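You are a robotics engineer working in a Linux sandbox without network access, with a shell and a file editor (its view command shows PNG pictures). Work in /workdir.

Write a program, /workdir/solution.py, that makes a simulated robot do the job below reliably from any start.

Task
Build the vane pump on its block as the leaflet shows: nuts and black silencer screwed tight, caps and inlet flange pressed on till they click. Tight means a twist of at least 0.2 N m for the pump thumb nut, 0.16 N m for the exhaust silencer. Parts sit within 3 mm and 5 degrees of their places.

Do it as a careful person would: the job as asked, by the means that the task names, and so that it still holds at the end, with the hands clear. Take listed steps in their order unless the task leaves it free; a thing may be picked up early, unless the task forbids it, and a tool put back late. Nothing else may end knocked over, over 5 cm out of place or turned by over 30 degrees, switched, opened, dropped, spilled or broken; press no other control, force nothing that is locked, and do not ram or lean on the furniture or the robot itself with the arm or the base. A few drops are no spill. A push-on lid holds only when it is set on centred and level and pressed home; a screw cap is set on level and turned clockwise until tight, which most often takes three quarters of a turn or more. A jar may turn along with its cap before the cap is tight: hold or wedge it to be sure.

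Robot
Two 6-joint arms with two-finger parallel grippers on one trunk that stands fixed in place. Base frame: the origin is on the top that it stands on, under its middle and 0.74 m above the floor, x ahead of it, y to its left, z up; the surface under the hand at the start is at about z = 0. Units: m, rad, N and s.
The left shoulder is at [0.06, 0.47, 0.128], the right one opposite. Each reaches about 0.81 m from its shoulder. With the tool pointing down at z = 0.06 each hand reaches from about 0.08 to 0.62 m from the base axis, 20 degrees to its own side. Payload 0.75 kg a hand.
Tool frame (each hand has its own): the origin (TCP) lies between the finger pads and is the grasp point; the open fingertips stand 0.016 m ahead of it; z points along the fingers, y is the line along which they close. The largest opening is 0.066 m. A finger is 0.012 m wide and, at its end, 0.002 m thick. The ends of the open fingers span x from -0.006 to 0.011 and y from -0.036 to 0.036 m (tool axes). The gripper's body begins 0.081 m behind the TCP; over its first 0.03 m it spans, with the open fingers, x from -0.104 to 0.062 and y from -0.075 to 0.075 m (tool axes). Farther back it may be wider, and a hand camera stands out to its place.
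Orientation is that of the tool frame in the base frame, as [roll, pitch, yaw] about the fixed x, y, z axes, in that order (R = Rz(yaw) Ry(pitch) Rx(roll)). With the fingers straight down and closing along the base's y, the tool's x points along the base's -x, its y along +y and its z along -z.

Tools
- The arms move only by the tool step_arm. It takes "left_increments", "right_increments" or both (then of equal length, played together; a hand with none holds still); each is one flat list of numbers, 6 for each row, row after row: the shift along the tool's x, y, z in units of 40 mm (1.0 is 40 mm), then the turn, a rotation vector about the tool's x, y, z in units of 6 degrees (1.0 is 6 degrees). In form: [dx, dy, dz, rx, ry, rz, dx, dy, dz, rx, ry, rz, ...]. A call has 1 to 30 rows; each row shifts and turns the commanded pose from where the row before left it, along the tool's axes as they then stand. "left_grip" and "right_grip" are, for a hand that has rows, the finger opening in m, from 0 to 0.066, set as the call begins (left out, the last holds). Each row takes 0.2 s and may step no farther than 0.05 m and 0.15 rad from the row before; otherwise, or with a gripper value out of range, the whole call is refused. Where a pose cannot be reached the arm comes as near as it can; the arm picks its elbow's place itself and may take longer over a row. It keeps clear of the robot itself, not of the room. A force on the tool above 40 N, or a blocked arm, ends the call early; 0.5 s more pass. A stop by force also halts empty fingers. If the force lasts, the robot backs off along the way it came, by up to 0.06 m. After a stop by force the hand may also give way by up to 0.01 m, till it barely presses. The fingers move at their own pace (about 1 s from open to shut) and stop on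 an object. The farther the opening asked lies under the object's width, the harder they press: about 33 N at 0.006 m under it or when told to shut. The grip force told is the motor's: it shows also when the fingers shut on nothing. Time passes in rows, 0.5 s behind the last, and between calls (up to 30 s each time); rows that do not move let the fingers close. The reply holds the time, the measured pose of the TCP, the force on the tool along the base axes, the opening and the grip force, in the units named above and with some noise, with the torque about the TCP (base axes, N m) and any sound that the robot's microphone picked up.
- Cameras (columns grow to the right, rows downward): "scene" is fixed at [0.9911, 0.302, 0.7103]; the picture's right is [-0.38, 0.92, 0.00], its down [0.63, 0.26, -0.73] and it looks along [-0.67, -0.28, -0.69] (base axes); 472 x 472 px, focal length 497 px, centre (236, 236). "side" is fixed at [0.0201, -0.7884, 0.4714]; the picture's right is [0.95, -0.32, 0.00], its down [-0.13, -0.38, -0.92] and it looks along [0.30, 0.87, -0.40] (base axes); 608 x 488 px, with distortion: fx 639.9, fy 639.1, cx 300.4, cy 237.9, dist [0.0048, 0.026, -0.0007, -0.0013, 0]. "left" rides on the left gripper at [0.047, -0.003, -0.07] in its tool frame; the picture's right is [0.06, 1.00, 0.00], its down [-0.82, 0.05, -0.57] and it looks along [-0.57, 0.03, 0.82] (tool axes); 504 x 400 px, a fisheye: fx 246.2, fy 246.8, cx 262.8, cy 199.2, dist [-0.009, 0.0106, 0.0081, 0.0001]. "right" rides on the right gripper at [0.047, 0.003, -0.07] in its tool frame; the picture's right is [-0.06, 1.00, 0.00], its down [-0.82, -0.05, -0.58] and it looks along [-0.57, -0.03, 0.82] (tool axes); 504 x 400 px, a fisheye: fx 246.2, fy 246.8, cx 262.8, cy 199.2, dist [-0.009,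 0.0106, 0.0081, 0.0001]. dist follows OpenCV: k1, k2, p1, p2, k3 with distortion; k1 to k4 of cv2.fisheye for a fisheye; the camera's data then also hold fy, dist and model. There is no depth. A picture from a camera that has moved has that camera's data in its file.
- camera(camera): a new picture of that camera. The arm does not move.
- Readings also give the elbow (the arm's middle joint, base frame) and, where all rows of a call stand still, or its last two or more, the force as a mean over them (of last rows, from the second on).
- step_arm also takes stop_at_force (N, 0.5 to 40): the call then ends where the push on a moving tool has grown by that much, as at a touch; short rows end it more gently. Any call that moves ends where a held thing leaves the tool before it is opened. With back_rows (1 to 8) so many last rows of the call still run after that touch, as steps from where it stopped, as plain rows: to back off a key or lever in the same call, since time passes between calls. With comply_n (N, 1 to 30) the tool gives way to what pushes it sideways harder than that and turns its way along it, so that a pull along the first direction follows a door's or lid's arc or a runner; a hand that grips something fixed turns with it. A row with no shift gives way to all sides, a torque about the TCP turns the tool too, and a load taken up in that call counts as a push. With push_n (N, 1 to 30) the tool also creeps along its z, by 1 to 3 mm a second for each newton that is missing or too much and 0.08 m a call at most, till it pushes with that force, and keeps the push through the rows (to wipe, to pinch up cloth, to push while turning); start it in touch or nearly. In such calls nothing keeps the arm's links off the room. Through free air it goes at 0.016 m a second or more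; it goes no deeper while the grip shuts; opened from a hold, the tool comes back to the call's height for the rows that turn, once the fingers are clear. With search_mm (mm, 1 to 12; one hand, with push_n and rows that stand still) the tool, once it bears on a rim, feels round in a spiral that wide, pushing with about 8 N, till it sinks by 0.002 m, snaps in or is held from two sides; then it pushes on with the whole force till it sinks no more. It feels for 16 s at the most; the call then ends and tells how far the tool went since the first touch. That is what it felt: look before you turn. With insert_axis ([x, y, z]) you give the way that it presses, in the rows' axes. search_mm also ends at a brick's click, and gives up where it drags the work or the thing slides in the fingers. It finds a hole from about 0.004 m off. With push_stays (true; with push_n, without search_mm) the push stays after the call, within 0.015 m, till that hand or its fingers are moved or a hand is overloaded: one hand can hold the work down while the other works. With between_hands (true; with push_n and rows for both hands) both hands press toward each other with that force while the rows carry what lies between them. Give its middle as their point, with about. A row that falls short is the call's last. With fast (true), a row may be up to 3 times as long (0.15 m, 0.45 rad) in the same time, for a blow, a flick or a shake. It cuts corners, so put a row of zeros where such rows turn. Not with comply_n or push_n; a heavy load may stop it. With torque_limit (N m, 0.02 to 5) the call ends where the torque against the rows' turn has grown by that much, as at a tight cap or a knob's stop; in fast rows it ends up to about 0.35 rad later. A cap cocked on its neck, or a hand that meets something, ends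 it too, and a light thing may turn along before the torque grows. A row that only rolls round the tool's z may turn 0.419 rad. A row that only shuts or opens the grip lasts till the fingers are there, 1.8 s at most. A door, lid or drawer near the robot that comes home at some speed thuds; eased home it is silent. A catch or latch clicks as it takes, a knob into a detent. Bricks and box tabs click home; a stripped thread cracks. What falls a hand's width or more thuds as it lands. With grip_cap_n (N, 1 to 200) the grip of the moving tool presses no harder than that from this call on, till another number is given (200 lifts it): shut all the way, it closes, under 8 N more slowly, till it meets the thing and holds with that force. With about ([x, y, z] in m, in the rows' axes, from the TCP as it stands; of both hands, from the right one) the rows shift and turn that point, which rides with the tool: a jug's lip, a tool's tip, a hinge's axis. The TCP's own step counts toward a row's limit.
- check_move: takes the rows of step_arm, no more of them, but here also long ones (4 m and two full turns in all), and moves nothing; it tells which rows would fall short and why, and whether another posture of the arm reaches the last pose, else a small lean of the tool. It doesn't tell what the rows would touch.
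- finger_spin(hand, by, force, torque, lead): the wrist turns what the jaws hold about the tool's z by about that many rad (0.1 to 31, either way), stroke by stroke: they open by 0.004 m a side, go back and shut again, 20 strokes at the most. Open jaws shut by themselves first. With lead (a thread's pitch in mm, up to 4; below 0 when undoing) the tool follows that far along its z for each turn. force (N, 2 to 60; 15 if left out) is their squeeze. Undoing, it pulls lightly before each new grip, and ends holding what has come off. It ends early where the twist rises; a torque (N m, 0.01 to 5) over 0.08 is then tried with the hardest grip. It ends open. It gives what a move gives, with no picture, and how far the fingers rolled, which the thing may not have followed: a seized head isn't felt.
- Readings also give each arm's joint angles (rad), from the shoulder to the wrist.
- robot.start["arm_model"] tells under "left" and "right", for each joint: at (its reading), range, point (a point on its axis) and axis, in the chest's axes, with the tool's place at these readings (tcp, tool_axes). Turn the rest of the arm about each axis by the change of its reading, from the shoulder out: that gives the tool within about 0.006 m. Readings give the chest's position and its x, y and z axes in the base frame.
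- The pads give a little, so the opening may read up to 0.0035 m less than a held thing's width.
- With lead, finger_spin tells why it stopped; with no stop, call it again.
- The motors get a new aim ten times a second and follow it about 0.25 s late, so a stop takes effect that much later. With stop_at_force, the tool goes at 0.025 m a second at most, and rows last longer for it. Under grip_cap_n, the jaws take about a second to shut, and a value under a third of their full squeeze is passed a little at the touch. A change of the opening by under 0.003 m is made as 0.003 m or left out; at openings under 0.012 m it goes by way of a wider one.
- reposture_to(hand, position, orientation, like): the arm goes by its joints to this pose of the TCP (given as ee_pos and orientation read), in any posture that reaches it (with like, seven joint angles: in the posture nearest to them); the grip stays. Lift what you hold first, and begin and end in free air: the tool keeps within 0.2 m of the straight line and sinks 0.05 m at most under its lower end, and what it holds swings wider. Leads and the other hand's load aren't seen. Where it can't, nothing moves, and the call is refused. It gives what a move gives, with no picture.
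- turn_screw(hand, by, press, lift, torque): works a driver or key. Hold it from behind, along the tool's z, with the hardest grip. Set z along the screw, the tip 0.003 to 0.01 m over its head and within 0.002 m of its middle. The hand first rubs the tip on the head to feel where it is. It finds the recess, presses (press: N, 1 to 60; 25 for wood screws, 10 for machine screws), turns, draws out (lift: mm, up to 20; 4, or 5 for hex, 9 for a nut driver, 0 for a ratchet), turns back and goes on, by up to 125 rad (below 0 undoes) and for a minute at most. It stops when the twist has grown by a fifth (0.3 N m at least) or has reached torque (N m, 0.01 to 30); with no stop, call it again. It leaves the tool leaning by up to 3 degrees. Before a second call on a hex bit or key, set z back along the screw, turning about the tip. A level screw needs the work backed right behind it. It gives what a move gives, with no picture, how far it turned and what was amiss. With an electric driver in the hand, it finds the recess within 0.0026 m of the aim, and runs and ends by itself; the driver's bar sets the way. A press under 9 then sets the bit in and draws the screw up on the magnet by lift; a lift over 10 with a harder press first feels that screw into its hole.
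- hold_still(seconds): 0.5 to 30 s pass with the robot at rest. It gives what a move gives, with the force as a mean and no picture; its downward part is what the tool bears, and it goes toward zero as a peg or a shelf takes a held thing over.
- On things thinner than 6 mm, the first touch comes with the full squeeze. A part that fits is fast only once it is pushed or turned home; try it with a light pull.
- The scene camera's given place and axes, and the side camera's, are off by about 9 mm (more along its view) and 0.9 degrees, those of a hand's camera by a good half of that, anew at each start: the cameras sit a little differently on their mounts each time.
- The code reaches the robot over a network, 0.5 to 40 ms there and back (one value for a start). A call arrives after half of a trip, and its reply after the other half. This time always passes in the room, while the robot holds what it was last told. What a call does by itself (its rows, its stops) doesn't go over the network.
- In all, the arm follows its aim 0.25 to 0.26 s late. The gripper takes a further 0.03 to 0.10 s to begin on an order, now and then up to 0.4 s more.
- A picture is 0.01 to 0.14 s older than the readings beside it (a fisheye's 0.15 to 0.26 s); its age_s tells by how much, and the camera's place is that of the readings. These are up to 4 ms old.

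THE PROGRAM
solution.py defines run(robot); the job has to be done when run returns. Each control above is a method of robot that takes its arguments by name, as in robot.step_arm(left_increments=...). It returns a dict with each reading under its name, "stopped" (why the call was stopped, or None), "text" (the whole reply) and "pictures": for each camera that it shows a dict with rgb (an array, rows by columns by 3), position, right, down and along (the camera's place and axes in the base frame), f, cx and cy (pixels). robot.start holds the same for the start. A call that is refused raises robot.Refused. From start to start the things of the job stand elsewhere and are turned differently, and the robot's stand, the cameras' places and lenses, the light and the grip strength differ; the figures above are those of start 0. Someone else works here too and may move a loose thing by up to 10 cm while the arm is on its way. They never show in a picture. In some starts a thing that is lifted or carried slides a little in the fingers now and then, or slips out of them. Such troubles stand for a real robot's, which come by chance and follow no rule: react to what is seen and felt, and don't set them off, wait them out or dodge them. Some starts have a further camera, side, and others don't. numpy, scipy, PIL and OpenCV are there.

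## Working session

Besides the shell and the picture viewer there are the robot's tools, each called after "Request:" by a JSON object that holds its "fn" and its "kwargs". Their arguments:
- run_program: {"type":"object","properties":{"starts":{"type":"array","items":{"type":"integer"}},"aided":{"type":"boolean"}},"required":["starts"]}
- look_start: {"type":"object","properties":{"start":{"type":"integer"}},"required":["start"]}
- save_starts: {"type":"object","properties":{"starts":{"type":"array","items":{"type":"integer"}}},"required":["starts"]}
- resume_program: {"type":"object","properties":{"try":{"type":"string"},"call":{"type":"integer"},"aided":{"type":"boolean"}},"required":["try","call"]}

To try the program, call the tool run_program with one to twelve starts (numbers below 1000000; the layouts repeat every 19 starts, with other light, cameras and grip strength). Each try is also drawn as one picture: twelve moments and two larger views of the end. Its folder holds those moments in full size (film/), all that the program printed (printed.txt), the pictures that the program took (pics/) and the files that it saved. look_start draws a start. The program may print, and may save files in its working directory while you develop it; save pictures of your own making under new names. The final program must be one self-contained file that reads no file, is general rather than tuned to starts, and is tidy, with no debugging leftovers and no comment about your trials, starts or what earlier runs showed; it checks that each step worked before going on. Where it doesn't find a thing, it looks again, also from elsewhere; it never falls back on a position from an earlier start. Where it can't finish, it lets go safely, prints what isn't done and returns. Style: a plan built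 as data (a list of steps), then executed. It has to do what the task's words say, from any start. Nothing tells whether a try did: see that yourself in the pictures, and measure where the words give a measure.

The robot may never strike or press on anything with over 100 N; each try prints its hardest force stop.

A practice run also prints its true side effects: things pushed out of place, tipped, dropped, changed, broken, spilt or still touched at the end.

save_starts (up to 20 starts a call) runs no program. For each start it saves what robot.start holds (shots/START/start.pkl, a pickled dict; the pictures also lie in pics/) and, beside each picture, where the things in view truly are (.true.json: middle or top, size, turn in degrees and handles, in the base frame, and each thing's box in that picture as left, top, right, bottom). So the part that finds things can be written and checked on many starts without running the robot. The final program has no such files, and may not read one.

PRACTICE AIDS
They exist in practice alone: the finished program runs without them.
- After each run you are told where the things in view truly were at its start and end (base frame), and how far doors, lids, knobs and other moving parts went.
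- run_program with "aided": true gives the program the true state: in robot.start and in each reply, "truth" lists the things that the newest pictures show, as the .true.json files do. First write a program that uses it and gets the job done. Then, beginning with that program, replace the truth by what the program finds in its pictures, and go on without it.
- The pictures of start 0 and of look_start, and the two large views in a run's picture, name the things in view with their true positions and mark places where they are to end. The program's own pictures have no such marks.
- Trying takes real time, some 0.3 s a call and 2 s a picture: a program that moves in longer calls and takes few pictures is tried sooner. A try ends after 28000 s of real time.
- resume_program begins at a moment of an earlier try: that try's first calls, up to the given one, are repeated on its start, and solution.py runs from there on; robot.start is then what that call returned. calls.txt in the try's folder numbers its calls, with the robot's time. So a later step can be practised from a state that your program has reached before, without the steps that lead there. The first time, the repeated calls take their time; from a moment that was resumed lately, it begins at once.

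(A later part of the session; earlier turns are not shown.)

```bash
cd /workdir; cat src/a_*.py src/b_*.py
```

```text
import copy
from collections import namedtuple
from contextlib import suppress
from functools import lru_cache
from itertools import islice, product, takewhile

import cv2
import numpy as np
from scipy import fft
from scipy.ndimage import gaussian_filter, maximum_filter
from scipy.spatial import ConvexHull
from scipy.spatial.transform import Rotation

MM = 0.001
DEG = np.pi / 180
FULL_GAP = 0.066


# ---------------------------------------------------------------- poses (4 x 4 matrices)

def pose(position=(0, 0, 0), turn=(0, 0, 0)):
    """The pose with this position and rotation vector."""
    T = np.eye(4)
    T[:3, :3] = cv2.Rodrigues(np.array(turn, float))[0]
    T[:3, 3] = position
    return T


def shift(x=0.0, y=0.0, z=0.0):
    return pose((x, y, z))


def turn_x(angle):
    return pose(turn=(angle, 0, 0))


def turn_y(angle):
    return pose(turn=(0, angle, 0))


def turn_z(angle):
    return pose(turn=(0, 0, angle))


def about_z(angle):
    c, s = np.cos(angle), np.sin(angle)
    return np.array([[c, -s, 0], [s, c, 0], [0, 0, 1]])


def about_y(angle):
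    c, s = np.cos(angle), np.sin(angle)
    return np.array([[c, 0, s], [0, 1, 0], [-s, 0, c]])


def inv(T):
    out = np.eye(4)
    out[:3, :3] = T[:3, :3].T
    out[:3, 3] = -T[:3, :3].T @ T[:3, 3]
    return out


def apply(T, points):
    return np.asarray(points, float) @ T[:3, :3].T + T[:3, 3]


def adjoint(T):
    """The matrix that takes twists in the frame T to the frame that T is given in."""
    x, y, z = T[:3, 3]
    out = np.zeros((6, 6))
    out[:3, :3] = out[3:, 3:] = T[:3, :3]
    out[:3, 3:] = np.array([[0, -z, y], [z, 0, -x], [-y, x, 0]]) @ T[:3, :3]
    return out


def twist(T):
    """Position and rotation vector of a pose, as six numbers."""
    return np.r_[T[:3, 3], Rotation.from_matrix(T[:3, :3]).as_rotvec()]


def yaw_of(T):
    return np.arctan2(T[1, 0] - T[0, 1], T[0, 0] + T[1, 1])


def tilt_of(T):
    return np.arccos(np.clip(T[2, 2], -1, 1))


def wrap(angle, period=2 * np.pi):
    return (angle + period / 2) % period - period / 2


def norm(v):
    return np.linalg.norm(v, axis=-1)


def unit(v):
    return v / (norm(v)[..., None] + 1e-12)


def turn_between(a, b):
    """The smallest rotation vector that takes direction a to direction b."""
    axis = np.cross(a, b)
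    return unit(axis) * np.arctan2(norm(axis), np.dot(a, b))


# ---------------------------------------------------------------- shapes

def rounded(hx, hy, radii=0.0, at=(0, 0), step=1.5):
    """Points and outward normals round a rectangle with rounded corners (all in mm)."""
    radii = np.broadcast_to(radii, 4)
    signs = np.array([(1, 1), (-1, 1), (-1, -1), (1, -1)])
    centres = signs * ([hx, hy] - radii[:, None])
    rows = []
    for k in range(4):
        count = int(round(radii[k] * np.pi / 2 / min(step, 0.4 * radii[k] + 1e-9)))
        for a in (k + (np.arange(count) + 0.5) / max(count, 1)) * np.pi / 2:
            n = np.array([np.cos(a), np.sin(a)])
            rows.append(np.r_[centres[k] + radii[k] * n, n])
        n = np.array([np.cos((k + 1) * np.pi / 2), np.sin((k + 1) * np.pi / 2)])
        a, b = centres[k] + radii[k] * n, centres[(k + 1) % 4] + radii[(k + 1) % 4] * n
        count = int(round(norm(b - a) / step))
        rows += [np.r_[a + (b - a) * (i + 0.5) / count, n] for i in range(count)]
    return (np.array(rows) + [*at, 0, 0]) * [MM, MM, 1, 1]


def circle(radius, at=(0, 0), step=1.5):
    return rounded(radius, radius, radius, at, step)


def flatted(radius, half_x, at=(0, 0)):
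    """A circle with two flats at x = +-half_x (mm)."""
    rows = circle(radius, step=0.8)
    flat = np.abs(rows[:, 0]) > half_x * MM
    side = np.sign(rows[flat, 0])
    rows[flat, 0], rows[flat, 2], rows[flat, 3] = side * half_x * MM, side, 0
    return rows + [at[0] * MM, at[1] * MM, 0, 0]


class Prism:
    """A convex outline drawn up from z0 to z1 (mm). `edges` names those that show in a
    picture: t(op rim), b(ottom rim), s(ides' silhouette); h makes it a hole's mouth."""
    DIRECTIONS = np.array([(np.cos(a), np.sin(a)) for a in np.arange(24) * np.pi / 12])

    def __init__(self, outline, z0, z1, edges="tbs", weight=1.0):
        self.outline, self.z0, self.z1 = outline, z0 * MM, z1 * MM
        self.edges, self.weight = edges, weight
        self.support = (outline[:, :2] @ self.DIRECTIONS.T).max(0)
        self.solid = "h" not in edges and z1 > z0
        self.levels = np.linspace(self.z0, self.z1, max(int((z1 - z0) / 1.5), 1) + 2)[1:-1]

    def lines(self, eye):
        """Runs of edge points, each with its tangents, that face an eye at this place."""
        xy, n = self.outline[:, :2], self.outline[:, 2:]
        facing = ((eye[:2] - xy) * n).sum(1)
        tangents = np.c_[-n[:, 1], n[:, 0], np.zeros(len(n))]
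        runs = []
        for name, z, open_to_eye in (("t", self.z1, eye[2] > self.z1), ("b", self.z0, eye[2] < self.z0)):
            if name in self.edges:
                seen = np.full(len(xy), open_to_eye) | ((facing > 0) & self.solid)
                runs.append((np.c_[xy, np.full(len(xy), z)], tangents, seen))
        if "s" in self.edges:
            for i in (np.argmax(np.roll(facing, 1) * (facing <= 0) > 0), np.argmax(np.roll(facing, 1) * (facing > 0) < 0)):
                corner = self.corner(i, facing)
                count = len(self.levels)
                runs.append((np.c_[np.tile(corner, (count, 1)), self.levels], np.tile([0., 0, 1], (count, 1)),
                             np.full(count, facing.max() > 0)))
        return runs

    def corner(self, i, facing):
        """Where the outline turns away from the eye, between its points i - 1 and i."""
        a, b = self.outline[i - 1], self.outline[i]
        if a[2:] @ b[2:] < 0.7:
            return np.linalg.solve([a[2:], b[2:]], [a[:2] @ a[2:], b[:2] @ b[2:]])
        share = np.clip(facing[i - 1] / (facing[i - 1] - facing[i] + 1e-12), 0, 1)
        return a[:2] + (b[:2] - a[:2]) * share

    def placed(self, T):
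        """This prism, standing upright on another, at T."""
        R = about_z(yaw_of(T))[:2, :2]
        outline = np.c_[self.outline[:, :2] @ R.T + T[:2, 3], self.outline[:, 2:] @ R.T]
        return Prism(outline, (self.z0 + T[2, 3]) / MM, (self.z1 + T[2, 3]) / MM, self.edges.replace("b", ""))

    def planes(self):
        normals = np.r_[np.c_[self.DIRECTIONS, np.zeros(24)], [[0, 0, 1], [0, 0, -1]]]
        return normals, np.r_[self.support, self.z1, -self.z0]

    def skin(self):
        """Points on the rims, and on the sides of a slim prism."""
        count = int((self.z1 - self.z0) / 0.006) + 2 if np.ptp(self.outline[:, 1]) < 0.05 else 2
        rim = self.outline[::2, :2]
        return np.concatenate([np.c_[rim, np.full(len(rim), z)] for z in np.linspace(self.z0, self.z1, count)])


class Lump:
    """The convex body round some corners (mm), with no edges to look for."""
    solid = True

    def __init__(self, corners):
        self.hull = ConvexHull(np.asarray(corners) * MM)
        self.equations = np.unique(self.hull.equations.round(6), axis=0)

    def lines(self, eye):
        return []

    def planes(self):
        return self.equations[:, :3], -self.equations[:, 3]

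    def skin(self):
        pairs = {tuple(sorted(face[[k - 1, k]])) for face in self.hull.simplices for k in range(3)}
        ends = [self.hull.points[list(pair)] for pair in pairs]
        return np.concatenate([np.linspace(a, b, int(norm(b - a) / 0.02) + 2) for a, b in ends])


class Wire:
    """A straight edge from a to b (mm)."""
    solid, weight = False, 1.0

    def __init__(self, a, b, count=16):
        self.points = (np.array(a) + np.outer((np.arange(count) + 0.5) / count, np.subtract(b, a))) * MM
        self.tangents = np.tile(unit(np.subtract(b, a)), (count, 1))

    def lines(self, eye):
        return [(self.points, self.tangents, np.full(len(self.points), True))]


class Solid:
    """A shape's convex bodies and points on them, for telling how near two things come."""
    FAR = 0.02

    def __init__(self, shape):
        normals, offsets = zip(*(prism.planes() for prism in shape if prism.solid))
        self.normals, self.offsets = np.concatenate(normals), np.concatenate(offsets)
        self.first = np.cumsum([0] + [len(body) for body in offsets[:-1]])
        self.points = np.unique(np.concatenate([prism.skin() for prism in shape if prism.solid]), axis=0)
        self.low, self.high = self.points.min(0), self.points.max(0)
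        self.middle = (self.low + self.high) / 2
        self.radius = norm(self.points - self.middle).max()

    def distance(self, points):
        near = points[((points > self.low - self.FAR) & (points < self.high + self.FAR)).all(1)]
        if not len(near):
            return self.FAR
        return min(np.maximum.reduceat(near @ self.normals.T - self.offsets, self.first, 1).min(), self.FAR)

    def apart(self, other, T):
        """The gap to another solid that stands at T in this one's frame, up to FAR."""
        middle = apply(T, other.middle)
        if norm(middle - np.clip(middle, self.low, self.high)) > other.radius + self.FAR:
            return self.FAR
        return min(self.distance(apply(T, other.points)), other.distance(apply(inv(T), self.points)))


def hidden(planes, eye, points, margin):
    """Which points a convex body (normals, offsets), grown by the margin, hides from the eye."""
    normals, offsets = planes
    room = offsets + margin - normals @ eye
    pace = (points - eye) @ normals.T
    at = room / np.where(np.abs(pace) < 1e-12, 1e-12, pace)
    enter = np.where(pace < 0, at, 0).max(1)
    leave = np.where(pace >= 0, at, 1).min(1)
    return enter < np.minimum(leave, 1)


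def moved(planes, T):
    normals = planes[0] @ T[:3, :3].T
    return normals, planes[1] + normals @ T[:3, 3]


def bodies(shape, T):
    """The convex bodies of a shape (a list of prisms) that stands at T."""
    return [moved(prism.planes(), T) for prism in shape if prism.solid]


def visible_edges(shape, eye, run_length=4):
    """Edge points of a shape with tangents, the number of the short piece each belongs to,
    weights, and whether the shape itself leaves them in view."""
    columns, pieces = [], 0
    for index, prism in enumerate(shape):
        for points, tangents, seen in prism.lines(eye):
            piece = np.arange(len(points)) * max(len(points) // run_length, 1) // len(points)
            columns.append((points, tangents, pieces + piece, np.full(len(points), prism.weight), seen,
                            np.full(len(points), index)))
            pieces += piece[-1] + 1
    points, tangents, piece, weight, seen, owner = (np.concatenate(c) for c in zip(*columns))
    for index, prism in enumerate(shape):
        if prism.solid:
            others = np.flatnonzero(seen & (owner != index))
            seen[others] = ~hidden(prism.planes(), eye, points[others], -0.25 * MM)
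    return points, tangents, piece, weight, seen


# ---------------------------------------------------------------- pictures

class View:
    """A fisheye picture, the camera's pose, and the convex bodies that stand in its way."""

    def __init__(self, picture, T):
        self.rgb, self.T = picture["rgb"], T
        self.focal = np.array([picture["f"], picture["fy"]], float)
        self.centre = np.array([picture["cx"], picture["cy"]], float)
        self.dist = np.array(picture["dist"], float)
        self.image = cv2.GaussianBlur(self.rgb.astype(np.float32), (0, 0), 0.6)
        self.screens, self.chart = [], None

    def bend(self, angle):
        a2, k = angle * angle, self.dist
        return 1 + a2 * (k[0] + a2 * (k[1] + a2 * (k[2] + a2 * k[3])))

    def project(self, points):
        local = (points - self.T[:3, 3]) @ self.T[:3, :3]
        radius = np.hypot(local[..., 0], local[..., 1]) + 1e-12
        angle = np.arctan2(radius, local[..., 2])
        return local[..., :2] * (angle * self.bend(angle) / radius)[..., None] * self.focal + self.centre

    def rays(self, pixels):
        flat = (np.asarray(pixels, float) - self.centre) / self.focal
        radius = norm(flat) + 1e-12
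        angle = radius
        for _ in range(6):
            angle = radius / self.bend(angle)
        local = np.concatenate([flat * (np.sin(angle) / radius)[..., None], np.cos(angle)[..., None]], -1)
        return local @ self.T[:3, :3].T

    def on_level(self, pixels, z):
        """Where the rays through these pixels meet the level z."""
        rays = self.rays(pixels)
        return self.T[:3, 3] + rays * ((z - self.T[2, 3]) / np.minimum(rays[..., 2], -1e-6))[..., None]

    def inside(self, pixels, border=5):
        rows, columns = self.rgb.shape[:2]
        return ((pixels > border).all(-1) & (pixels < [columns - border, rows - border]).all(-1)
                & (norm(pixels - self.centre) < 1.03 * self.focal[0]))

    def sees(self, points, margin=1.5 * MM):
        seen = self.inside(self.project(points))
        for screen in self.screens:
            seen[seen] = ~hidden(screen, self.T[:3, 3], points[seen], margin)
        return seen

    def sample(self, pixels, image=None):
        pixels = pixels.astype(np.float32)
        return cv2.remap(self.image if image is None else image, pixels[..., 0], pixels[..., 1],
                         cv2.INTER_CUBIC, borderMode=cv2.BORDER_REPLICATE)


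class Edges:
    """How strong an edge the picture has across each visible piece of a shape's edges,
    at offsets of up to `reach` pixels from where the pose T puts them."""
    STEP = 0.5
    FAINT = 0.02

    def __init__(self, view, shape, T, reach):
        points, tangents, piece, weight, seen = visible_edges(shape, apply(inv(T), view.T[:3, 3]))
        self.share = 0.0
        self.offsets = np.arange(-reach, reach + 0.01, self.STEP)
        facing = seen.sum()
        seen[seen] = view.sees(apply(T, points[seen]))
        seen &= np.bincount(piece, seen)[piece] >= np.minimum(np.bincount(piece)[piece], 3)
        self.index = np.flatnonzero(seen)
        self.count = 0
        if not seen.any():
            return
        self.share = seen.sum() / facing
        points, tangents = points[seen], tangents[seen]
        _, first, size = np.unique(piece[seen], return_index=True, return_counts=True)
        self.count, self.first, self.size = len(first), first, size
        self.pixels = view.project(apply(T, points))
        along = view.project(apply(T, points + 0.5 * MM * tangents)) - self.pixels
        self.normals = unit(np.c_[along[:, 1], -along[:, 0]])
        length = np.add.reduceat(norm(along) * 3, first)
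        self.weight = weight[seen][first] * np.minimum(length / 6, 1)
        steps = np.r_[self.offsets[0] - self.STEP, self.offsets, self.offsets[-1] + self.STEP]
        profile = self.mean(view.sample(self.pixels[:, None] + self.normals[:, None] * steps[:, None]))
        self.slope = (profile[:, 2:] - profile[:, :-2]) / (2 * self.STEP) / (profile.mean((1, 2), keepdims=True) + 30)
        grey = self.slope.mean(-1)
        self.strength = np.sqrt(grey ** 2 + 2 * ((self.slope - grey[..., None]) ** 2).mean(-1))
        nudges = np.eye(6) * 1e-5
        rates = [((view.project(apply(T, points + d[:3] + np.cross(d[3:], points))) - self.pixels)
                  * self.normals).sum(1) / 1e-5 for d in nudges]
        self.rates = self.mean(np.array(rates).T)

    def mean(self, values):
        return np.add.reduceat(values, self.first) / self.size.reshape(-1, *[1] * (values.ndim - 1))

    def peaks(self, keep=3):
        """Offsets and credit (0 to 1) of the strongest edges across each piece."""
        s = self.strength
        left, mid, right = s[:, :-2], s[:, 1:-1], s[:, 2:]
        height = np.where((mid >= left) & (mid > right), mid, 0)
        place = self.offsets[1:-1] + self.STEP * 0.5 * (right - left) / np.maximum(2 * mid - left - right, 1e-9)
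        best = np.argsort(-height, 1)[:, :keep]
        height, place = np.take_along_axis(height, best, 1), np.take_along_axis(place, best, 1)
        credit = height ** 2 / (height ** 2 + self.FAINT ** 2) * np.sqrt(height / (height[:, :1] + 1e-9))
        return np.where(height > 0, place, 0), credit


class Fit:
    """A fitted pose, the share of the visible edges that the picture bears out (score),
    their weight in all (support), the share of edges in view, and the pose's covariance."""

    def __init__(self, T, score=0.0, support=0.0, share=0.0, covariance=None):
        self.T, self.score, self.support, self.share, self.covariance = T, score, support, share, covariance


def fit_shape(views, shape, guess, spread, reaches=(6, 3, 2), start=None):
    """Move a shape from the guessed pose onto the edges in the views. `spread` tells how far
    off the guess may be: six standard deviations along and about the shape's axes, or a covariance."""
    spread = np.asarray(spread, float)
    prior = np.diag(spread ** -2.0) if spread.ndim == 1 else np.linalg.inv(spread)
    T = guess if start is None else start
    for reach in reaches:
        found = [e for e in (Edges(view, shape, T, reach + 1) for view in views) if e.count]
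        if not found:
            return Fit(T)
        rates = np.concatenate([e.rates for e in found])
        weight = np.concatenate([e.weight for e in found])
        place, credit = (np.concatenate(c) for c in zip(*(e.peaks() for e in found)))
        away, move = twist(inv(guess) @ T), np.zeros(6)
        for width in np.geomspace(0.6 * reach, max(0.2 * reach, 0.5), 8):
            match = credit * np.exp(-0.5 * ((place - (rates @ move)[:, None]) / width) ** 2)
            belief = weight[:, None] * match * credit / (match.sum(1, keepdims=True) + 0.1) / (0.4 + width) ** 2
            information = (rates.T * belief.sum(1)) @ rates + prior
            move = np.linalg.solve(information, rates.T @ (belief * place).sum(1) - prior @ away)
        T = T @ pose(move[:3], move[3:])
    agree = (credit * np.exp(-0.5 * ((place - (rates @ move)[:, None]) / 0.6) ** 2)).max(1)
    return Fit(T, (weight * agree).sum() / weight.sum(), (weight * agree).sum(),
               max(e.share for e in found), np.linalg.inv(information))
```

```bash
cd /workdir; cat src/c_*.py src/d_*.py
```

```text
# ---------------------------------------------------------------- the pump (sizes in mm)

PAD_X, PAD_TOP, STUD_TOP, SHAFT_TOP = 29.2, 34.0, 113.3, 119.3
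STUD_Y, SHAFT_Y, BORE_Y = 42.0, 6.0, 9.5
PORT_X, PORT_Y, PORT_FOOT = -43.0, 51.1, 32.6
RACK_X, RACK_FOOT, RACK_TOP = -120.9, 4.0, 10.6

BLOCK_SHAPE = [
    Prism(rounded(70.5, 100.7, step=2.5), 0, 5.9, "t"),
    Prism(rounded(65, 73.75, 4, step=2.5), 5.9, 26.2, "t"),
    Prism(rounded(63.6, 72.8, 4, step=2.5), 5.9, 6.9, "b"),
    Prism(rounded(28.75, 54.9, [20.6, 20.6, 7.2, 7.2], (PAD_X, 0), step=2), 26.2, PAD_TOP, "t"),
    Prism(rounded(14.15, 70, 0, (RACK_X, 0), step=2.5), 0, RACK_TOP, "t"),
    Prism(flatted(6, 4, (PAD_X, SHAFT_Y)), PAD_TOP, 116.5, "bs"),
    Prism(flatted(4.0, 2.7, (PAD_X, SHAFT_Y)), 116.5, SHAFT_TOP, "t"),
    *[prism for y in (STUD_Y, -STUD_Y) for prism in (
        Prism(circle(2.9, (PAD_X, y)), PAD_TOP, 103.5, "s"),
        Prism(circle(2.15, (PAD_X, y)), 103.5, STUD_TOP, "ts"))],
    *[prism for y, radius, top in ((PORT_Y, 6.0, 42.8), (0, 3.5, 42.8), (-PORT_Y, 3.7, 38.6)) for prism in (
        Prism(circle(12, (PORT_X, y)), 26.2, PORT_FOOT, "t"),
        Prism(circle(radius, (PORT_X, y)), PORT_FOOT, top))]]


def plate_shape(height, bore, bore_y):
    holes = [circle(3.85, (0, STUD_Y)), circle(3.85, (0, -STUD_Y)), circle(bore, (0, bore_y))]
    return [Prism(rounded(28, 54, [20.4, 20.4, 6.4, 6.4]), 0, height), *[Prism(hole, 0, height, "th") for hole in holes]]


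def rotor_shape(height):
    slots = [rounded(8, 2.38, 0, (x, 0), step=1) for x in (15.65, -15.65)]
    holes = [flatted(6.45, 4.35), *[slot[np.abs(slot[:, 0]) < 18.1 * MM] for slot in slots]]
    return [Prism(circle(18.5), 0, height), *[Prism(hole, 0, height, "th") for hole in holes]]


class Grip:
    """Where the pads close on a part: on this width, this high up, with the hand at one of these yaws,
    and this far off the part's axis. An `endwise` grip closes on the part's two ends."""

    def __init__(self, width, height, sides=(0,), aside=0, endwise=False):
        self.width, self.height, self.aside = width * MM, height * MM, aside * MM
        self.sides, self.endwise = sides, endwise
        self.openings = [min(max(self.width + spare, 0.013), FULL_GAP) for spare in (0.013, 0.008, 0.005)]


class Kind:
    """A kind of thing; its frame lies in the middle of its foot. Of a part: `period` is the turn after
    which it looks the same (0 if round), `tint` the least and most of its redness, blueness and lightness
    against the table, `rests` the ways it can lie (turns about x and y in degrees, the likeliest first).
    It is built in with the first of its `grips`; its `spares` only serve to get it out of a tight spot."""

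    def __init__(self, name, shape, period=0, tint=None, rests=(), grips=(), spares=()):
        self.name, self.shape, self.solid = name, shape, Solid(shape)
        self.period, self.tint, self.grips, self.height = period, tint, grips, self.solid.high[2]
        self.spares = [*spares, Grip(self.height / MM, self.height / MM / 2, endwise=True)]
        self.top = [Prism(prism.outline, prism.z1 / MM, prism.z1 / MM, "t") for prism in shape
                    if isinstance(prism, Prism) and prism.z1 > self.height - 0.003]
        self.rests = [self.rest(turn_x(x * DEG) @ turn_y(y * DEG)) for x, y in rests]

    def rest(self, R):
        centred = R @ shift(z=-self.height / 2)
        return shift(z=-apply(centred, self.solid.points)[:, 2].min()) @ centred


def vane(name, height, tint):
    grips = [Grip(4, height - 3, aside=1.5), Grip(13, 0.58 * height, (90,))]
    spares = [Grip(13, 3, (90,)), Grip(13, height - 3, (90,)), Grip(4, 3), Grip(4, height / 2)]
    return Kind(name, [Prism(rounded(6.5, 2, step=1), 0, height)], np.pi, tint, FALLEN, grips, spares)


GREY = ((-0.07, -0.1, -1.0), (0.07, 0.08, 0.6))
BLACK = ((-0.1, -0.1, -2.0), (0.1, 0.1, -0.2))
BRASS = ((0.0, -1.3, -1.2), (0.26, -0.1, 0.5))
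BLUE = ((-0.5, 0.08, -0.8), (-0.04, 0.6, 0.3))
ORANGE = ((0.17, -1.1, -0.9), (0.6, -0.15, 0.3))
BROWN = ((0.1, -1.1, -1.5), (0.7, -0.08, 0.2))
RED = ((0.2, -0.14, -1.2), (1.2, 0.14, 0.2))
FLAT, ROLLING, ANYHOW = [(0, 0)], [(0, 0), (0, 90)], [(0, 0), (0, 90), (0, 180)]
FALLEN = [(90, 0), (0, 90), (0, 0)]
ALL_ROUND, ACROSS = range(0, 180, 15), (90, 270)

TALL_ROTOR = Kind("tall rotor", rotor_shape(30), np.pi, GREY, ROLLING, [Grip(37, 14, ALL_ROUND)])
SHORT_ROTOR = Kind("short rotor", rotor_shape(20), np.pi, GREY, ROLLING, [Grip(37, 10, ALL_ROUND)])
TALL_STATOR = Kind("tall stator", plate_shape(30, 22.3, BORE_Y), 2 * np.pi, GREY, FLAT, [Grip(56, 16, ACROSS)])
SHORT_STATOR = Kind("short stator", plate_shape(20, 22.3, BORE_Y), 2 * np.pi, GREY, FLAT, [Grip(56, 11, ACROSS)])
DIVIDING_PLATE = Kind("dividing plate", plate_shape(10, 7, SHAFT_Y), 2 * np.pi, BRASS, FLAT, [Grip(56, 7.5, ACROSS)])
END_PLATE = Kind("end plate", plate_shape(12, 7, SHAFT_Y), 2 * np.pi, BLUE, FLAT, [Grip(56, 8, ACROSS)])
BROWN_VANE, BLACK_VANE = vane("brown vane", 29, BROWN), vane("black vane", 19, BLACK)
NUT = Kind("pump thumb nut", [Prism(circle(12.5), 8.2, 18), Prism(circle(7), 0, 8.2, "bs"),
                              Prism(circle(4), 0, 18, "tbh")], 0, BRASS, ANYHOW + [(0, 56.1)], [Grip(25.5, 11)])
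SILENCER = Kind("exhaust silencer", [Prism(circle(15.9), 9, 36), Prism(circle(10.6), 0, 9, "bs"),
                                     Prism(circle(12.9), 36, 40, "t"), Prism(circle(5.2), 0, 9, "bh")],
                0, BLACK, [(0, 90), (0, 0), (0, 180)], [Grip(32, 28)])
SHAFT_CAP = Kind("shaft cap", [Prism(circle(10.4), 0, 17), Prism(circle(6.5), 0, 9, "bh")],
                 0, ORANGE, ANYHOW, [Grip(22, 10)])
BALLAST_CAP = Kind("ballast cap", [Prism(circle(9.4), 0, 18), Prism(circle(4), 0, 9, "bh")],
                   0, RED, ANYHOW, [Grip(20, 11)])
FLANGE = Kind("inlet flange", [Prism(circle(14.6), 27, 30, "t"), Prism(circle(14.6), 27, 27, "b"),
                               Prism(circle(10.2), 0, 27, "bs"), Prism(circle(7.4), 0, 30, "tbh")],
              0, GREY, [(0, 0), (0, 80.5), (0, 180)], [Grip(30, 28), Grip(21, 11)])
SCATTERED = [TALL_STATOR, SHORT_STATOR, DIVIDING_PLATE, END_PLATE, TALL_ROTOR, SHORT_ROTOR, SILENCER, FLANGE,
             NUT, NUT, SHAFT_CAP, BALLAST_CAP]
RACKED = [(BROWN_VANE, 54), (BROWN_VANE, 18), (BLACK_VANE, -18), (BLACK_VANE, -54)]


# ---------------------------------------------------------------- what else is in the way (mm)

def box(x, y, z):
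    return np.array([(a, b, c) for a in x for b in y for c in z], float)


BLOCK = Kind("block", BLOCK_SHAPE)
LEAFLET = Kind("leaflet", [
    Wire((0, -213, 0), (0, 213, 0), 60), Wire((133, -213, 241), (133, 213, 241), 60),
    *[Wire((0, y, 0), (147, y, 266), 48) for y in (213, -213)],
    Lump(np.r_[box((1, 200), (-212, 212), (0,)), box((148, 155), (-212, 212), (266,))])])
BACK_WALL = Kind("back wall", [Lump(box((428, 460), (-750, 750), (0, 140)))])
GREASE_BOX = Kind("grease box", [Lump(box((312, 390), (-605, -442), (0, 60)))])
TRUNK = Kind("trunk", [Prism(circle(51, step=4), 0, 65), Prism(circle(38, step=4), 65, 135),
                       Lump(np.r_[box((-25, 25), (-25, 25), (135,)), box((-150, 0), (-25, 25), (400,))])])
ARM_FOOT = Kind("arm's foot", [Prism(circle(104, step=6), 0, 25), Prism(circle(80, step=6), 25, 200)])


# ---------------------------------------------------------------- the hand (tool frame, mm)

DOWN = turn_y(np.pi)
MOUNTS = {"left": pose((0.047, -0.003, -0.0692), (-0.4900, -0.4622, 1.4605)),
          "right": pose((0.0475, 0.003, -0.0705), (-0.4688, -0.4988, 1.5755))}
FINGER_EDGES = [((7.2, 0, 16), (-0.6, 0, 16), 8), ((-2.2, 0.2, 14), (-23.3, 6.1, -44), 48),
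                ((8.6, 2.8, 14), (13.8, 14.3, -12), 24), ((13.8, 14.3, -12), (17.35, 22.3, -30), 24)]
FINGER_CORNERS = [
    np.r_[box((-1.6, 8.2), (0, 2), (16,)), box((-11.6, 13.8), (2.8, 14.3), (-12,)),
          box((-20.5, 19), (5.3, 25), (-37,)), box((-26.5, 19), (7, 27), (-52,)), box((-24, 19), (7.5, 27), (-60,))],
    np.r_[box((19,), (6, 25), (-38,)), box((26.5,), (6, 25.5), (-46.5,)), box((28,), (7, 26.5), (-53,)),
          box((-18, 24), (7.5, 27), (-59,)), box((-18, 20), (8, 27), (-80,))]]
BODY = [Lump(corners) for corners in (
    box((-35, 30), (-80, 80), (-120, -74)), box((-111, -30), (-33, 33), (-140, -76)),
    box((20, 66), (-16, 16), (-90, -57)), box((-40, 40), (-40, 40), (-230, -115)))]


def finger_edges(gap):
    apart = np.array([0, gap / MM / 2, 0])
    return [Wire((a + apart) * (1, side, 1), (b + apart) * (1, side, 1), count)
            for a, b, count in FINGER_EDGES for side in (1, -1)]


@lru_cache(None)
def fingers(gap_mm):
    return [Lump((corners + (0, gap_mm / 2, 0)) * (1, side, 1)) for corners in FINGER_CORNERS for side in (1, -1)]


@lru_cache(None)
def hand(gap_mm):
    return Solid(fingers(gap_mm) + BODY)


# ---------------------------------------------------------------- the arms

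SHOULDER = np.array([0.06, 0.47, 0.128])
UPPER_ARM, ELBOW_OFFSET, FOREARM, HAND = 0.3, 0.05955, 0.3, 0.1998
LOWEST = np.array([-2.2, -1.7, 0.45, -2.0, 0.25, -3.0])
HIGHEST = np.array([2.9, 1.15, 2.95, 2.0, 2.15, 3.0])
ROW = np.r_[[0.04] * 3, [6 * DEG] * 3]


class Trouble(Exception):
    """Something went wrong that a new attempt may mend."""


class Moved(Trouble):
    """A part isn't where it was when the grasp was planned."""


class Chain:
    """The six joints of one arm, as drawn."""

    def __init__(self, side):
        self.sign = -1 if side == "left" else 1
        self.shoulder = SHOULDER * [1, -self.sign, 1]

    def links(self, q):
        """The tool's pose, and a point on each joint's axis with that axis."""
        s = self.sign
        waist = about_z(s * q[0])
        upper = waist @ about_y(q[1])
        fore = upper @ about_y(q[2])
        rolled = fore @ about_z(s * q[3])
        T = np.eye(4)
        T[:3, :3] = rolled @ about_y(q[4]) @ about_z(s * q[5])
        elbow = self.shoulder + upper @ [ELBOW_OFFSET, 0, UPPER_ARM]
        wrist = elbow + fore[:, 2] * FOREARM
        T[:3, 3] = wrist + T[:3, 2] * HAND
        points = np.array([self.shoulder, self.shoulder, elbow, wrist, wrist, wrist])
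        return T, points, np.array([(0, 0, s), waist[:, 1], waist[:, 1], s * fore[:, 2], rolled[:, 1], s * T[:3, 2]])

    def tool(self, q):
        return self.links(q)[0]

    def screws(self, q):
        """The twist of each joint about the base's origin, as columns."""
        _, points, axes = self.links(q)
        return np.c_[np.cross(points, axes), axes].T

    def joints(self, T):
        """The joint angles for a pose of the tool (stretched out if it lies too far)."""
        wrist = T[:3, 3] - T[:3, 2] * HAND - self.shoulder
        azimuth, radius = np.arctan2(wrist[1], wrist[0]), np.hypot(wrist[0], wrist[1])
        upper, slant = np.hypot(ELBOW_OFFSET, UPPER_ARM), np.arctan2(ELBOW_OFFSET, UPPER_ARM)
        bend = np.arccos(np.clip((wrist @ wrist - upper ** 2 - FOREARM ** 2) / (2 * upper * FOREARM), -1, 1))
        lean = np.arctan2(radius, wrist[2]) - np.arctan2(FOREARM * np.sin(bend), upper + FOREARM * np.cos(bend))
        M = (about_z(azimuth) @ about_y(lean + bend)).T @ T[:3, :3]
        return np.array([self.sign * azimuth, lean - slant, bend + slant, self.sign * np.arctan2(M[1, 2], M[0, 2]),
                         np.arccos(np.clip(M[2, 2], -1, 1)), self.sign * np.arctan2(M[2, 1], -M[2, 0])])

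    @staticmethod
    def levers(q):
        """How far the wrist stands out from the shoulder and from the elbow."""
        fore = FOREARM * np.sin(q[1] + q[2])
        return np.array([UPPER_ARM * np.sin(q[1]) + ELBOW_OFFSET * np.cos(q[1]) + fore, fore])


class Arm:
    """One arm. Joint angles are those that the motors read; poses are true ones, by way of
    `errors`: six joint offsets, two link flexes, the base's twist and the fingers' twist."""
    ERROR_SPREAD = np.r_[[0.015] * 3, [0.05] * 3, [0.015] * 2, [0.002] * 3, [0.004] * 3, [0.0003] * 3, [0.003] * 3]
    PLAY = np.array([0.0007, 0.0008, 0.001, 0.0015, 0.0015, 0.002])
    FLEX = np.array([0.0015, 0.002, 0.002, 0.007, 0.005, 0.012])

    def __init__(self, robot, side):
        self.robot, self.side, self.chain = robot, side, Chain(side)
        self.errors = np.zeros(20)
        self.mount = MOUNTS[side]
        self.held, self.stopped, self.sounds = None, None, ""
        self.read(robot.start)
        self.aim, self.drive, self.sag = self.q, np.zeros(6), np.zeros(6)

    def listen(self, reply):
        self.sounds += str(reply.get("heard", ""))
        return reply

    def read(self, reply):
        T = np.eye(4)
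        T[:3, :3] = Rotation.from_euler("xyz", reply[self.side + "_orientation"]).as_matrix()
        T[:3, 3] = reply[self.side + "_ee_pos"]
        self.q = self.chain.joints(T)
        self.gap, self.squeeze = reply[self.side + "_finger_gap"], reply[self.side + "_finger_force"]
        self.torque = T[:3, 2] @ reply[self.side + "_torque"]
        self.posture = list(reply[self.side + "_joint angles"])
        self.force = np.array(reply[self.side + "_ft_force"]) #DEV
        return self.listen(reply)

    # Between readings and true poses

    def offsets(self, q):
        return self.errors[:6] + np.r_[0, self.errors[6:8] * self.chain.levers(q), 0, 0, 0]

    def frames(self):
        return pose(self.errors[8:11], self.errors[11:14]), pose(self.errors[14:17], self.errors[17:20])

    def tool(self, q=None):
        q = self.q if q is None else q
        base, tips = self.frames()
        return base @ self.chain.tool(q + self.offsets(q)) @ tips

    def joints(self, T):
        base, tips = self.frames()
        true = self.chain.joints(inv(base) @ T @ inv(tips))
        return true - self.offsets(true - self.offsets(true))

    def reaches(self, T):
        q = self.joints(T)
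        return (q > LOWEST).all() and (q < HIGHEST).all()

    def error_rates(self, q):
        """How each of the errors moves the hand, as twists about the base's origin."""
        screws = self.chain.screws(q + self.offsets(q))
        return np.c_[screws, screws[:, 1:3] * self.chain.levers(q), np.eye(6), adjoint(self.tool(q))]

    # Moving against the joints' friction

    def friction(self, q):
        return np.array([3.0, 6 + 32 * self.chain.levers(q)[0], 9.5, 3.5, 4.5, 3.5]) * 0.001

    def command(self, q, drive):
        """The aim that holds the joints at q, each one about to slip the way of its drive (-1 to 1)."""
        weight = np.array([0, 63 * self.chain.levers(q)[0] - 6, 7, -1, 0.5, 0]) * 0.001
        return q - weight - self.sag + drive * self.friction(q)

    def rows(self, aims, stride, turn):
        rows, q, T = [], self.aim, self.chain.tool(self.aim)
        for aim in aims:
            step = twist(inv(T) @ self.chain.tool(aim))
            count = int(max(norm(step[:3]) / stride, norm(step[3:]) / turn, np.abs(aim - q).max() / turn)) + 1
            for share in np.arange(1, count + 1) / count:
                between = q + (aim - q) * share
                T, before = self.chain.tool(between), T
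                rows.append((twist(inv(before) @ T) / ROW, between))
            q = aim
        return rows

    def send(self, aims, grip=None, stride=0.042, turn=0.13, **options):
        """Step through these aims. Tells whether the arm went all the way."""
        rows = self.rows(aims, stride, turn)
        if turn > 0.14:
            options["fast"] = True
        if grip is not None:
            options[self.side + "_grip"] = float(np.clip(grip, 0, FULL_GAP))
        for first in range(0, len(rows), 30):
            batch = rows[first:first + 30]
            options[self.side + "_increments"] = [float(x) for row, _ in batch for x in row]
            self.stopped = self.read(self.robot.step_arm(**options))["stopped"]
            if self.stopped:
                trace('STOP',self.stopped[:90],self.force,self.q) #DEV
                self.restart()
                return False
            self.aim = batch[-1][1]
        return True

    def allows(self, path):
        """Whether the robot would follow these joint angles without meeting its own body."""
        end = self.tool(path[-1])
        leeway = [self.joints(shift(x, y, -0.008) @ end) for x in (-0.004, 0.004) for y in (-0.004, 0.004)]
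        aims = [self.command(q, 0) for q in path[::-len(path) // 24][::-1] + leeway]
        poses = [self.chain.tool(q) for q in (self.aim, *aims)]
        rows = [twist(inv(a) @ b) / ROW for a, b in zip(poses, poses[1:])]
        return "fall short" not in self.robot.check_move(**{self.side + "_increments": np.ravel(rows).tolist()})["text"]

    def follow(self, path, relax=True, **options):
        """Move along these joint angles, taking up the friction before each joint turns back."""
        aims, q, drive = [], self.q, self.drive
        for goal in path:
            turned = np.clip(drive + (goal - q) / 0.002, -1, 1)
            if np.abs(turned - drive).max() > 0.5:
                aims.append(self.command(q, turned))
            aims.append(self.command(goal, turned))
            went, q, drive = goal - q, goal, turned
        if relax:
            aims += [aims[-1]] * 3 + [self.command(q, 0)]
        start = self.q
        if not self.send(aims, **options):
            return False
        self.drive = np.zeros(6) if relax else drive
        self.sag += 0.3 * relax * np.clip(self.q - q, -0.01, 0.01) * (np.abs(q - start) > 0.01)
        return True

    def line(self, T, step=0.012):
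        """Joint angles along the straight way from the tool's pose to T."""
        start = self.tool()
        way = twist(inv(start) @ T)
        count = int(max(norm(way[:3]) / step, norm(way[3:]) / 0.1)) + 1
        return [self.joints(start @ pose(way[:3] * share, way[3:] * share)) for share in np.arange(1, count + 1) / count]

    def grip(self, gap, **options):
        """Set the fingers' opening (0 to squeeze), and wait for them."""
        for _ in range(3):
            self.send([self.aim] * 2, grip=gap, **options)
            if abs(self.gap - gap) < 0.003 if gap else self.squeeze > 10:
                break

    def relax(self):
        """Stop pushing on whatever the tool touches."""
        self.drive = np.zeros(6)
        self.send([self.command(self.q, 0)])

    def restart(self):
        """Give the arm a known aim that holds it where it is; after a stop the robot has set its own."""
        aim, self.aim, self.drive = self.command(self.q, 0), self.q, np.zeros(6)
        T = self.chain.tool(aim)
        with suppress(self.robot.Refused):
            self.read(self.robot.reposture_to(hand=self.side, position=T[:3, 3].tolist(), like=self.posture,
                                              orientation=Rotation.from_matrix(T[:3, :3]).as_euler("xyz").tolist()))
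            self.aim = aim

    def part(self):
        """The pose of the part in the hand; `held` has it in the tool's frame."""
        return self.tool() @ self.held.T

    def grips(self):
        width = self.held.grip.width
        return max(width - 0.006, 0.0012) < self.gap < width + 0.003 and "left the tool" not in str(self.stopped)

    def check_grip(self):
        if self.held and not self.grips():
            raise Trouble(f"the {self.held.kind.name} isn't between the fingers")

    def clicked(self):
        """Whether a catch was heard to take, and not to come free since."""
        return max(self.sounds.rfind("snap"), self.sounds.rfind("click")) > self.sounds.rfind("pop")

    def picture(self):
        return self.listen(self.robot.camera(camera=self.side))["pictures"][self.side]

    def view(self, picture, q=None):
        tool = self.tool(q)
        view = View(picture, tool @ self.mount)
        view.screens = bodies(fingers(round(self.gap / MM)), tool)
        return view

    def find_mount(self, pictures):
        """Where the camera sits on the hand, from the fingers' edges in pictures with this opening."""
        views, shape = [View(p, MOUNTS[self.side]) for p in pictures], finger_edges(self.gap)
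        spread = [0.005] * 3 + [0.006] * 3
        starts = [np.eye(4)] + [pose(sign * 0.006 * axis) for axis in np.eye(3) for sign in (1, -1)]
        fit = max((fit_shape(views, shape, np.eye(4), spread, (20, 12, 6, 3, 2), start) for start in starts),
                  key=lambda fit: fit.support)
        self.mount = inv(fit.T) @ MOUNTS[self.side]
        return fit.score


class Calibration:
    """The block's place and the arms' errors, solved from pictures of the block."""

    def __init__(self, arms, block):
        self.arms, self.block = arms, block
        self.covariance = None

    def solve(self, sightings, rounds=4):
        prior = np.r_[Arm.ERROR_SPREAD, Arm.ERROR_SPREAD, 0.1, 0.1, 0.5] ** -2.0
        floor = np.diag(np.r_[[0.2 * MM] * 3, [0.08 * DEG] * 3] ** 2)
        for _ in range(rounds):
            information = np.diag(prior)
            pull = -prior * np.r_[self.arms[0].errors, self.arms[1].errors, 0, 0, 0]
            to_block = adjoint(inv(self.block))
            for arm, q, view, fit in sightings:
                miss = twist(inv(self.block) @ arm.tool(q) @ arm.mount @ inv(view.T) @ fit.T)
                own = to_block @ arm.error_rates(q)
                weight = np.linalg.inv(2 * fit.covariance + floor + (own[:, :6] * Arm.PLAY ** 2) @ own[:, :6].T)
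                weight /= 1 + miss @ weight @ miss / 12
                rates = np.zeros((6, 43))
                rates[:, 20 * self.arms.index(arm):][:, :20] = own
                rates[[0, 1, 5], [40, 41, 42]] = -1
                information += rates.T @ weight @ rates
                pull -= rates.T @ weight @ miss
            self.covariance = np.linalg.inv(information)
            step = self.covariance @ pull
            for index, arm in enumerate(self.arms):
                arm.errors = arm.errors + step[20 * index:][:20]
            self.block = self.block @ shift(*step[40:42]) @ turn_z(step[42])

    def doubt(self, arm, q):
        """The covariance of the block's pose as this arm's camera should see it from these joint angles."""
        own = adjoint(inv(self.block)) @ arm.error_rates(q)
        rates = np.zeros((6, 43))
        rates[:, 20 * self.arms.index(arm):][:, :20] = own
        rates[[0, 1, 5], [40, 41, 42]] = -1
        return (2 * rates @ self.covariance @ rates.T + (own[:, :6] * Arm.FLEX ** 2) @ own[:, :6].T
                + np.diag(np.r_[[0.5 * MM] * 3, [0.1 * DEG] * 3] ** 2))
```

```bash
cd /workdir; cat src/e_*.py src/f_*.py
```

```text
# ---------------------------------------------------------------- finding things on the table

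SIGHT = 0.6


class Chart:
    """A view drawn to scale onto level planes, in a square round a centre, for matching outlines."""
    LEVEL = 0.006

    def __init__(self, view, centre, size, cell):
        self.view, self.cell, self.spectra = view, cell, {}
        self.count = fft.next_fast_len(int(size / cell))
        steps = (np.arange(self.count) - self.count // 2) * cell
        self.grid = np.stack(np.meshgrid(centre[0] + steps, centre[1] + steps, indexing="ij"), -1)

    def spectrum(self, level):
        """The transform of the edges on one level: their clearness, turned by twice their angle."""
        if level not in self.spectra:
            points = np.dstack([self.grid, np.full(self.grid.shape[:2], level * self.LEVEL)])
            coarse = points[::4, ::4].reshape(-1, 3)
            seen = self.view.sees(coarse) & (norm(coarse - self.view.T[:3, 3]) < SIGHT)
            seen = cv2.resize(seen.reshape(len(points[::4]), -1).astype(np.float32), points.shape[:2]) > 0.9
            image = np.log(np.maximum(self.view.sample(self.view.project(points)), 0) + 30)
            slope = (cv2.Sobel(image, -1, 0, 1) + 1j * cv2.Sobel(image, -1, 1, 0)) / 8
            field = (slope ** 2).mean(-1) / ((np.abs(slope) ** 2).mean(-1) + Edges.FAINT ** 2) * seen
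            self.spectra[level] = fft.fft2(gaussian_filter(field, 0.7).astype(np.complex64))
        return self.spectra[level]

    def matches(self, shape, rest, period, keep):
        """The best poses of a shape that rests like this and may be turned any way."""
        points, tangents, _, _, seen = visible_edges(shape, apply(inv(rest), (0, 0, 5.0)))
        points, tangents = apply(rest, points[seen]), tangents[seen] @ rest[:3, :3].T
        places, ways = points[:, 0] + 1j * points[:, 1], -(tangents[:, 0] + 1j * tangents[:, 1]) ** 2
        levels = np.round(points[:, 2] / self.LEVEL).astype(int)
        main = [level for level in set(levels) if np.abs(ways[levels == level]).sum() > 0.08 * np.abs(ways).sum()]
        turns = int(period * np.abs(places).max() / (2.2 * self.cell)) + 1
        yaws, scores = np.arange(turns) * period / turns, []
        for yaw in yaws:
            total = 0
            for level in main:
                at = places[levels == level] * np.exp(1j * yaw) / self.cell
                stencil = np.zeros((self.count, self.count), np.complex64)
                np.add.at(stencil, (np.round(at.real).astype(int), np.round(at.imag).astype(int)),
                          ways[levels == level] * np.exp(2j * yaw))
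                total = total + self.spectrum(level) * fft.fft2(stencil).conj()
            scores.append(fft.ifft2(total).real / np.abs(ways).sum())
        best, turn = np.max(scores, 0), np.argmax(scores, 0)
        peaks = np.argwhere((best == maximum_filter(best, 9)) & (best > 0.15))
        peaks = sorted(map(tuple, peaks), key=lambda at: -best[at])[:keep]
        return [(best[at], shift(*self.grid[at]) @ turn_z(yaws[turn[at]]) @ rest) for at in peaks]


def table_spread(T, along, up, tilt, turn):
    """The covariance, in a thing's own axes, of such doubts about its place on the table."""
    to_own = adjoint(inv(T) @ shift(*T[:2, 3]))
    return to_own @ np.diag(np.array([along, along, up, tilt, tilt, turn]) ** 2) @ to_own.T


def best_fit(view, shape, guess, covariance, tries, reaches=(12, 6, 3, 2)):
    """The best of several fits that begin round about the guess."""
    starts = np.random.default_rng(0).multivariate_normal(np.zeros(6), covariance, tries) * 0.6
    starts[0] = 0
    return max((fit_shape([view], shape, guess, covariance, reaches, guess @ pose(w[:3], w[3:])) for w in starts),
               key=lambda fit: fit.support)


class Thing:
    """Something of a kind that stands at T, or is held there with a grip."""

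    def __init__(self, kind, T, grip=None):
        self.kind, self.T, self.grip = kind, T, grip

    def middle(self):
        return apply(self.T, self.kind.solid.middle)


def tint_fits(view, kind, T, lowest=0):
    """Whether the picture has the kind's colour where such a thing, from this height up, would stand."""
    points = apply(T, kind.solid.points[kind.solid.points[:, 2] >= lowest])
    points = points[view.sees(points, 0)]
    if len(points) < 3:
        return False
    mask = np.zeros(view.rgb.shape[:2], np.uint8)
    cv2.fillConvexPoly(mask, cv2.convexHull(view.project(points).round().astype(np.int32)), 1)
    inner = cv2.erode(mask, np.ones((3, 3), np.uint8))
    around = cv2.dilate(mask, np.ones((21, 21), np.uint8)) > cv2.dilate(mask, np.ones((7, 7), np.uint8))
    own, table = (np.percentile(view.image[where], share, 0) + 10
                  for where, share in (((inner if inner.any() else mask) > 0, 50), (around, 60)))
    red, green, blue = np.log(own / table)
    tint = np.array([red - green, blue - green, (red + green + blue) / 3])
    return (tint > kind.tint[0]).all() and (tint < kind.tint[1]).all()


def weigh(views, kind, T, along, up, tilt, turn):
    """Fit a part to all views at once. Each view scores on its own, as its camera may be a little off."""
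    T = fit_shape(views, kind.shape, T, table_spread(T, along, up, tilt, turn), (8, 5, 3, 2)).T
    fits = [fit_shape([view], kind.shape, T, table_spread(T, 0.0012, 0.0006, 0.005, 0.01), (2, 2)) for view in views[:5]]
    return Fit(T, np.mean([fit.score for fit in fits]), sum(fit.support for fit in fits))


def merit(fit):
    return fit.score ** 3 * fit.support


class Bench:
    """What is known of the table: fixtures, loose parts, and parts that are built in."""

    def __init__(self, block):
        self.block = Thing(BLOCK, block)
        self.fixtures = [self.block, Thing(BACK_WALL, block), Thing(GREASE_BOX, block), Thing(TRUNK, np.eye(4)),
                         *[Thing(ARM_FOOT, shift(SHOULDER[0], side * SHOULDER[1])) for side in (1, -1)]]
        self.loose = [Thing(kind, block @ shift(RACK_X * MM, y * MM, RACK_FOOT * MM)) for kind, y in RACKED]
        self.built, self.ruled_out = [], []

    def things(self, but=None):
        return [thing for thing in self.fixtures + self.loose + self.built if thing is not but]

    def build_in(self, part):
        """Plates and stators become part of the block's shape, which then has more edges to go by."""
        if part.kind.period > np.pi:
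            T = inv(self.block.T) @ part.T
            self.block.kind = Kind("block", self.block.kind.shape + [prism.placed(T) for prism in part.kind.shape])
        else:
            self.built.append(part)

    def room(self, solid, T, but=None):
        """The least gap between a solid at T and the things on the table."""
        back = inv(T)
        return min(solid.apart(thing.kind.solid, back @ thing.T) for thing in self.things(but))

    def taken(self, points, but=None):
        return any(thing.kind.solid.distance(apply(inv(thing.T), points)) < 0 for thing in self.things(but))

    def floor(self, point):
        """The height of what lies under a point: the table, the rack or the block."""
        local = apply(inv(self.block.T), point)
        return max([0, *(prism.z1 for prism in self.block.kind.shape if prism.solid and prism.z1 < local[2] + 0.003
                         and (Prism.DIRECTIONS @ local[:2] < prism.support).all())])

    def screened(self, view, kind, T, but=None):
        """The view, knowing of the things that may hide something of this kind at T."""
        view, eye = copy.copy(view), view.T[:3, 3]
        way = apply(T, kind.solid.middle) - eye
        for thing in self.things(but):
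            share = np.clip((thing.middle() - eye) @ way / (way @ way), 0, 1)
            if norm(eye + share * way - thing.middle()) < thing.kind.solid.radius + share * kind.solid.radius:
                view.screens = view.screens + bodies(thing.kind.shape, thing.T)
        return view

    def showing(self, views, kind, T, but=None):
        """The views, nearest first, in which most of such a thing would show."""
        near = sorted((view for view in views if norm(view.T[:3, 3] - T[:3, 3]) < SIGHT),
                      key=lambda view: norm(view.T[:3, 3] - T[:3, 3]))
        screened = (self.screened(view, kind, T, but) for view in near)
        return [view for view in screened if Edges(view, kind.shape, T, 1).share > 0.6]

    def judge(self, views, kind, T):
        """How well the views bear out a thing of this kind near T: its height, colour and edges."""
        views = self.showing(views, kind, T)[:8]
        free = weigh(views, kind, T, 0.01, 0.01, 0.005, 0.06) if views else None
        if (not views or abs(free.T[2, 3] - T[2, 3]) > 0.006 or self.taken(apply(free.T, [kind.solid.middle]))
                or np.mean([tint_fits(view, kind, free.T) for view in views[:4]]) < 0.5):
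            return Fit(T)
        free.T = fit_shape(views, kind.shape, T, table_spread(T, 0.01, 0.0005, 0.005, 0.06), (3, 2), free.T).T
        return free

    def lifted(self, view, kind, T, highest):
        """T, slid toward the camera till it lies on the known things and not in them; None if that is too far."""
        ray = view.T[:3, 3] - T[:3, 3]
        places = (shift(*ray * rise / ray[2]) @ T for rise in np.arange(0, highest + MM, 0.003))
        return next((T for T in places if self.room(kind.solid, T) > (-0.003 if highest else -0.008)), None)

    def candidates(self, view, kind, rest, highest):
        """Places in a view that look like a part lying this way, on the table or on something low."""
        if view.chart is None:
            foot = view.on_level(view.centre - (0, 0.3 * view.focal[1]), 0)
            view.chart = Chart(view, view.T[:3, 3] + np.clip(foot - view.T[:3, 3], -0.2, 0.2),
                               np.clip(2 * view.T[2, 3], 0.3, 0.7), np.clip(view.T[2, 3] / 150, 0.001, 0.0022))
        upright = abs(rest[2, 2]) > 0.9
        turns = [0, 90, 180, 270] if not upright else [0, 180] if kind.period > np.pi else [0]
        matches = view.chart.matches(kind.shape, rest, kind.period if upright else 2 * np.pi, 40)
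        places = (self.lifted(view, kind, T, highest) for _, T in matches if tint_fits(view, kind, T))
        places = (T for T in places if T is not None and self.showing([view], kind, T)
                  and not any(thing.kind is kind and norm(thing.middle() - Thing(kind, T).middle()) < 0.012
                              for thing in self.ruled_out))
        for place in islice(places, 6 if highest else 4):
            seen = self.screened(view, kind, place)
            for T in (place @ inv(rest) @ turn_z(turn * DEG) @ rest for turn in turns):
                fit = fit_shape([seen], kind.shape, T, table_spread(T, 0.005, 0.001, 0.005, 0.15), (7, 4, 2))
                if fit.score > 0.4 and tint_fits(seen, kind, fit.T):
                    yield fit.T

    def search(self, views, kind, fallen=False):
        """The best fit of a further part of this kind. A fallen one may lie any way, and on other things."""
        best = Fit(None)
        for view, rest in product(views, kind.rests if fallen else kind.rests[:1]):
            fits = [self.judge(views, kind, T) for T in self.candidates(view, kind, rest, 0.04 * fallen)]
            best = max([best, *(fit for fit in fits if fit.score > (0.42 if fallen else 0.5))], key=merit)
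            if best.score > 0.68:
                break
        return best

    def identify(self, views, part):
        """How a part lies, from close views: of all ways to rest on a level, else at any height and slant."""
        kind, middle = part.kind, part.middle()
        views = [self.screened(view, kind, part.T, part) for view in views]
        ways = [turn_z(yaw) @ rest for rest in kind.rests
                for yaw in np.arange(0, (kind.period or 0.1) if abs(rest[2, 2]) > 0.9 else 6.28, 20 * DEG)]
        best = max((weigh(views, kind, shift(*middle[:2], level) @ T, 0.005, 0.0006, 0.005, 0.2)
                    for T in ways for level in {0, self.floor(middle)}), key=merit)
        if best.score < 0.72:
            ways = [shift(*middle - apply(T, kind.solid.middle)) @ T for T in ways]
            free = max((weigh(views, kind, T, 0.005, 0.005, 0.25, 0.2) for T in ways), key=merit)
            best = free if merit(free) > 1.5 * merit(best) else best
        return best

    def find_leaflet(self, views):
        """Fit the leaflet's stand, which faces the robot from behind the block."""
        views = sorted(views, key=lambda view: -view.sees(apply(self.block.T @ shift(0.2), LEAFLET.solid.points)).sum())
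        guesses = [self.block.T @ shift(0.21, y) for y in np.arange(-0.2, 0.21, 0.025)]
        fits = [fit_shape(views[:5], LEAFLET.shape, T, table_spread(T, 0.03, 0.001, 0.003, 0.08), (20, 12, 6, 3))
                for T in guesses]
        best = max(fits, key=lambda fit: fit.support)
        self.fixtures.append(Thing(LEAFLET, best.T))
        return best.score
```

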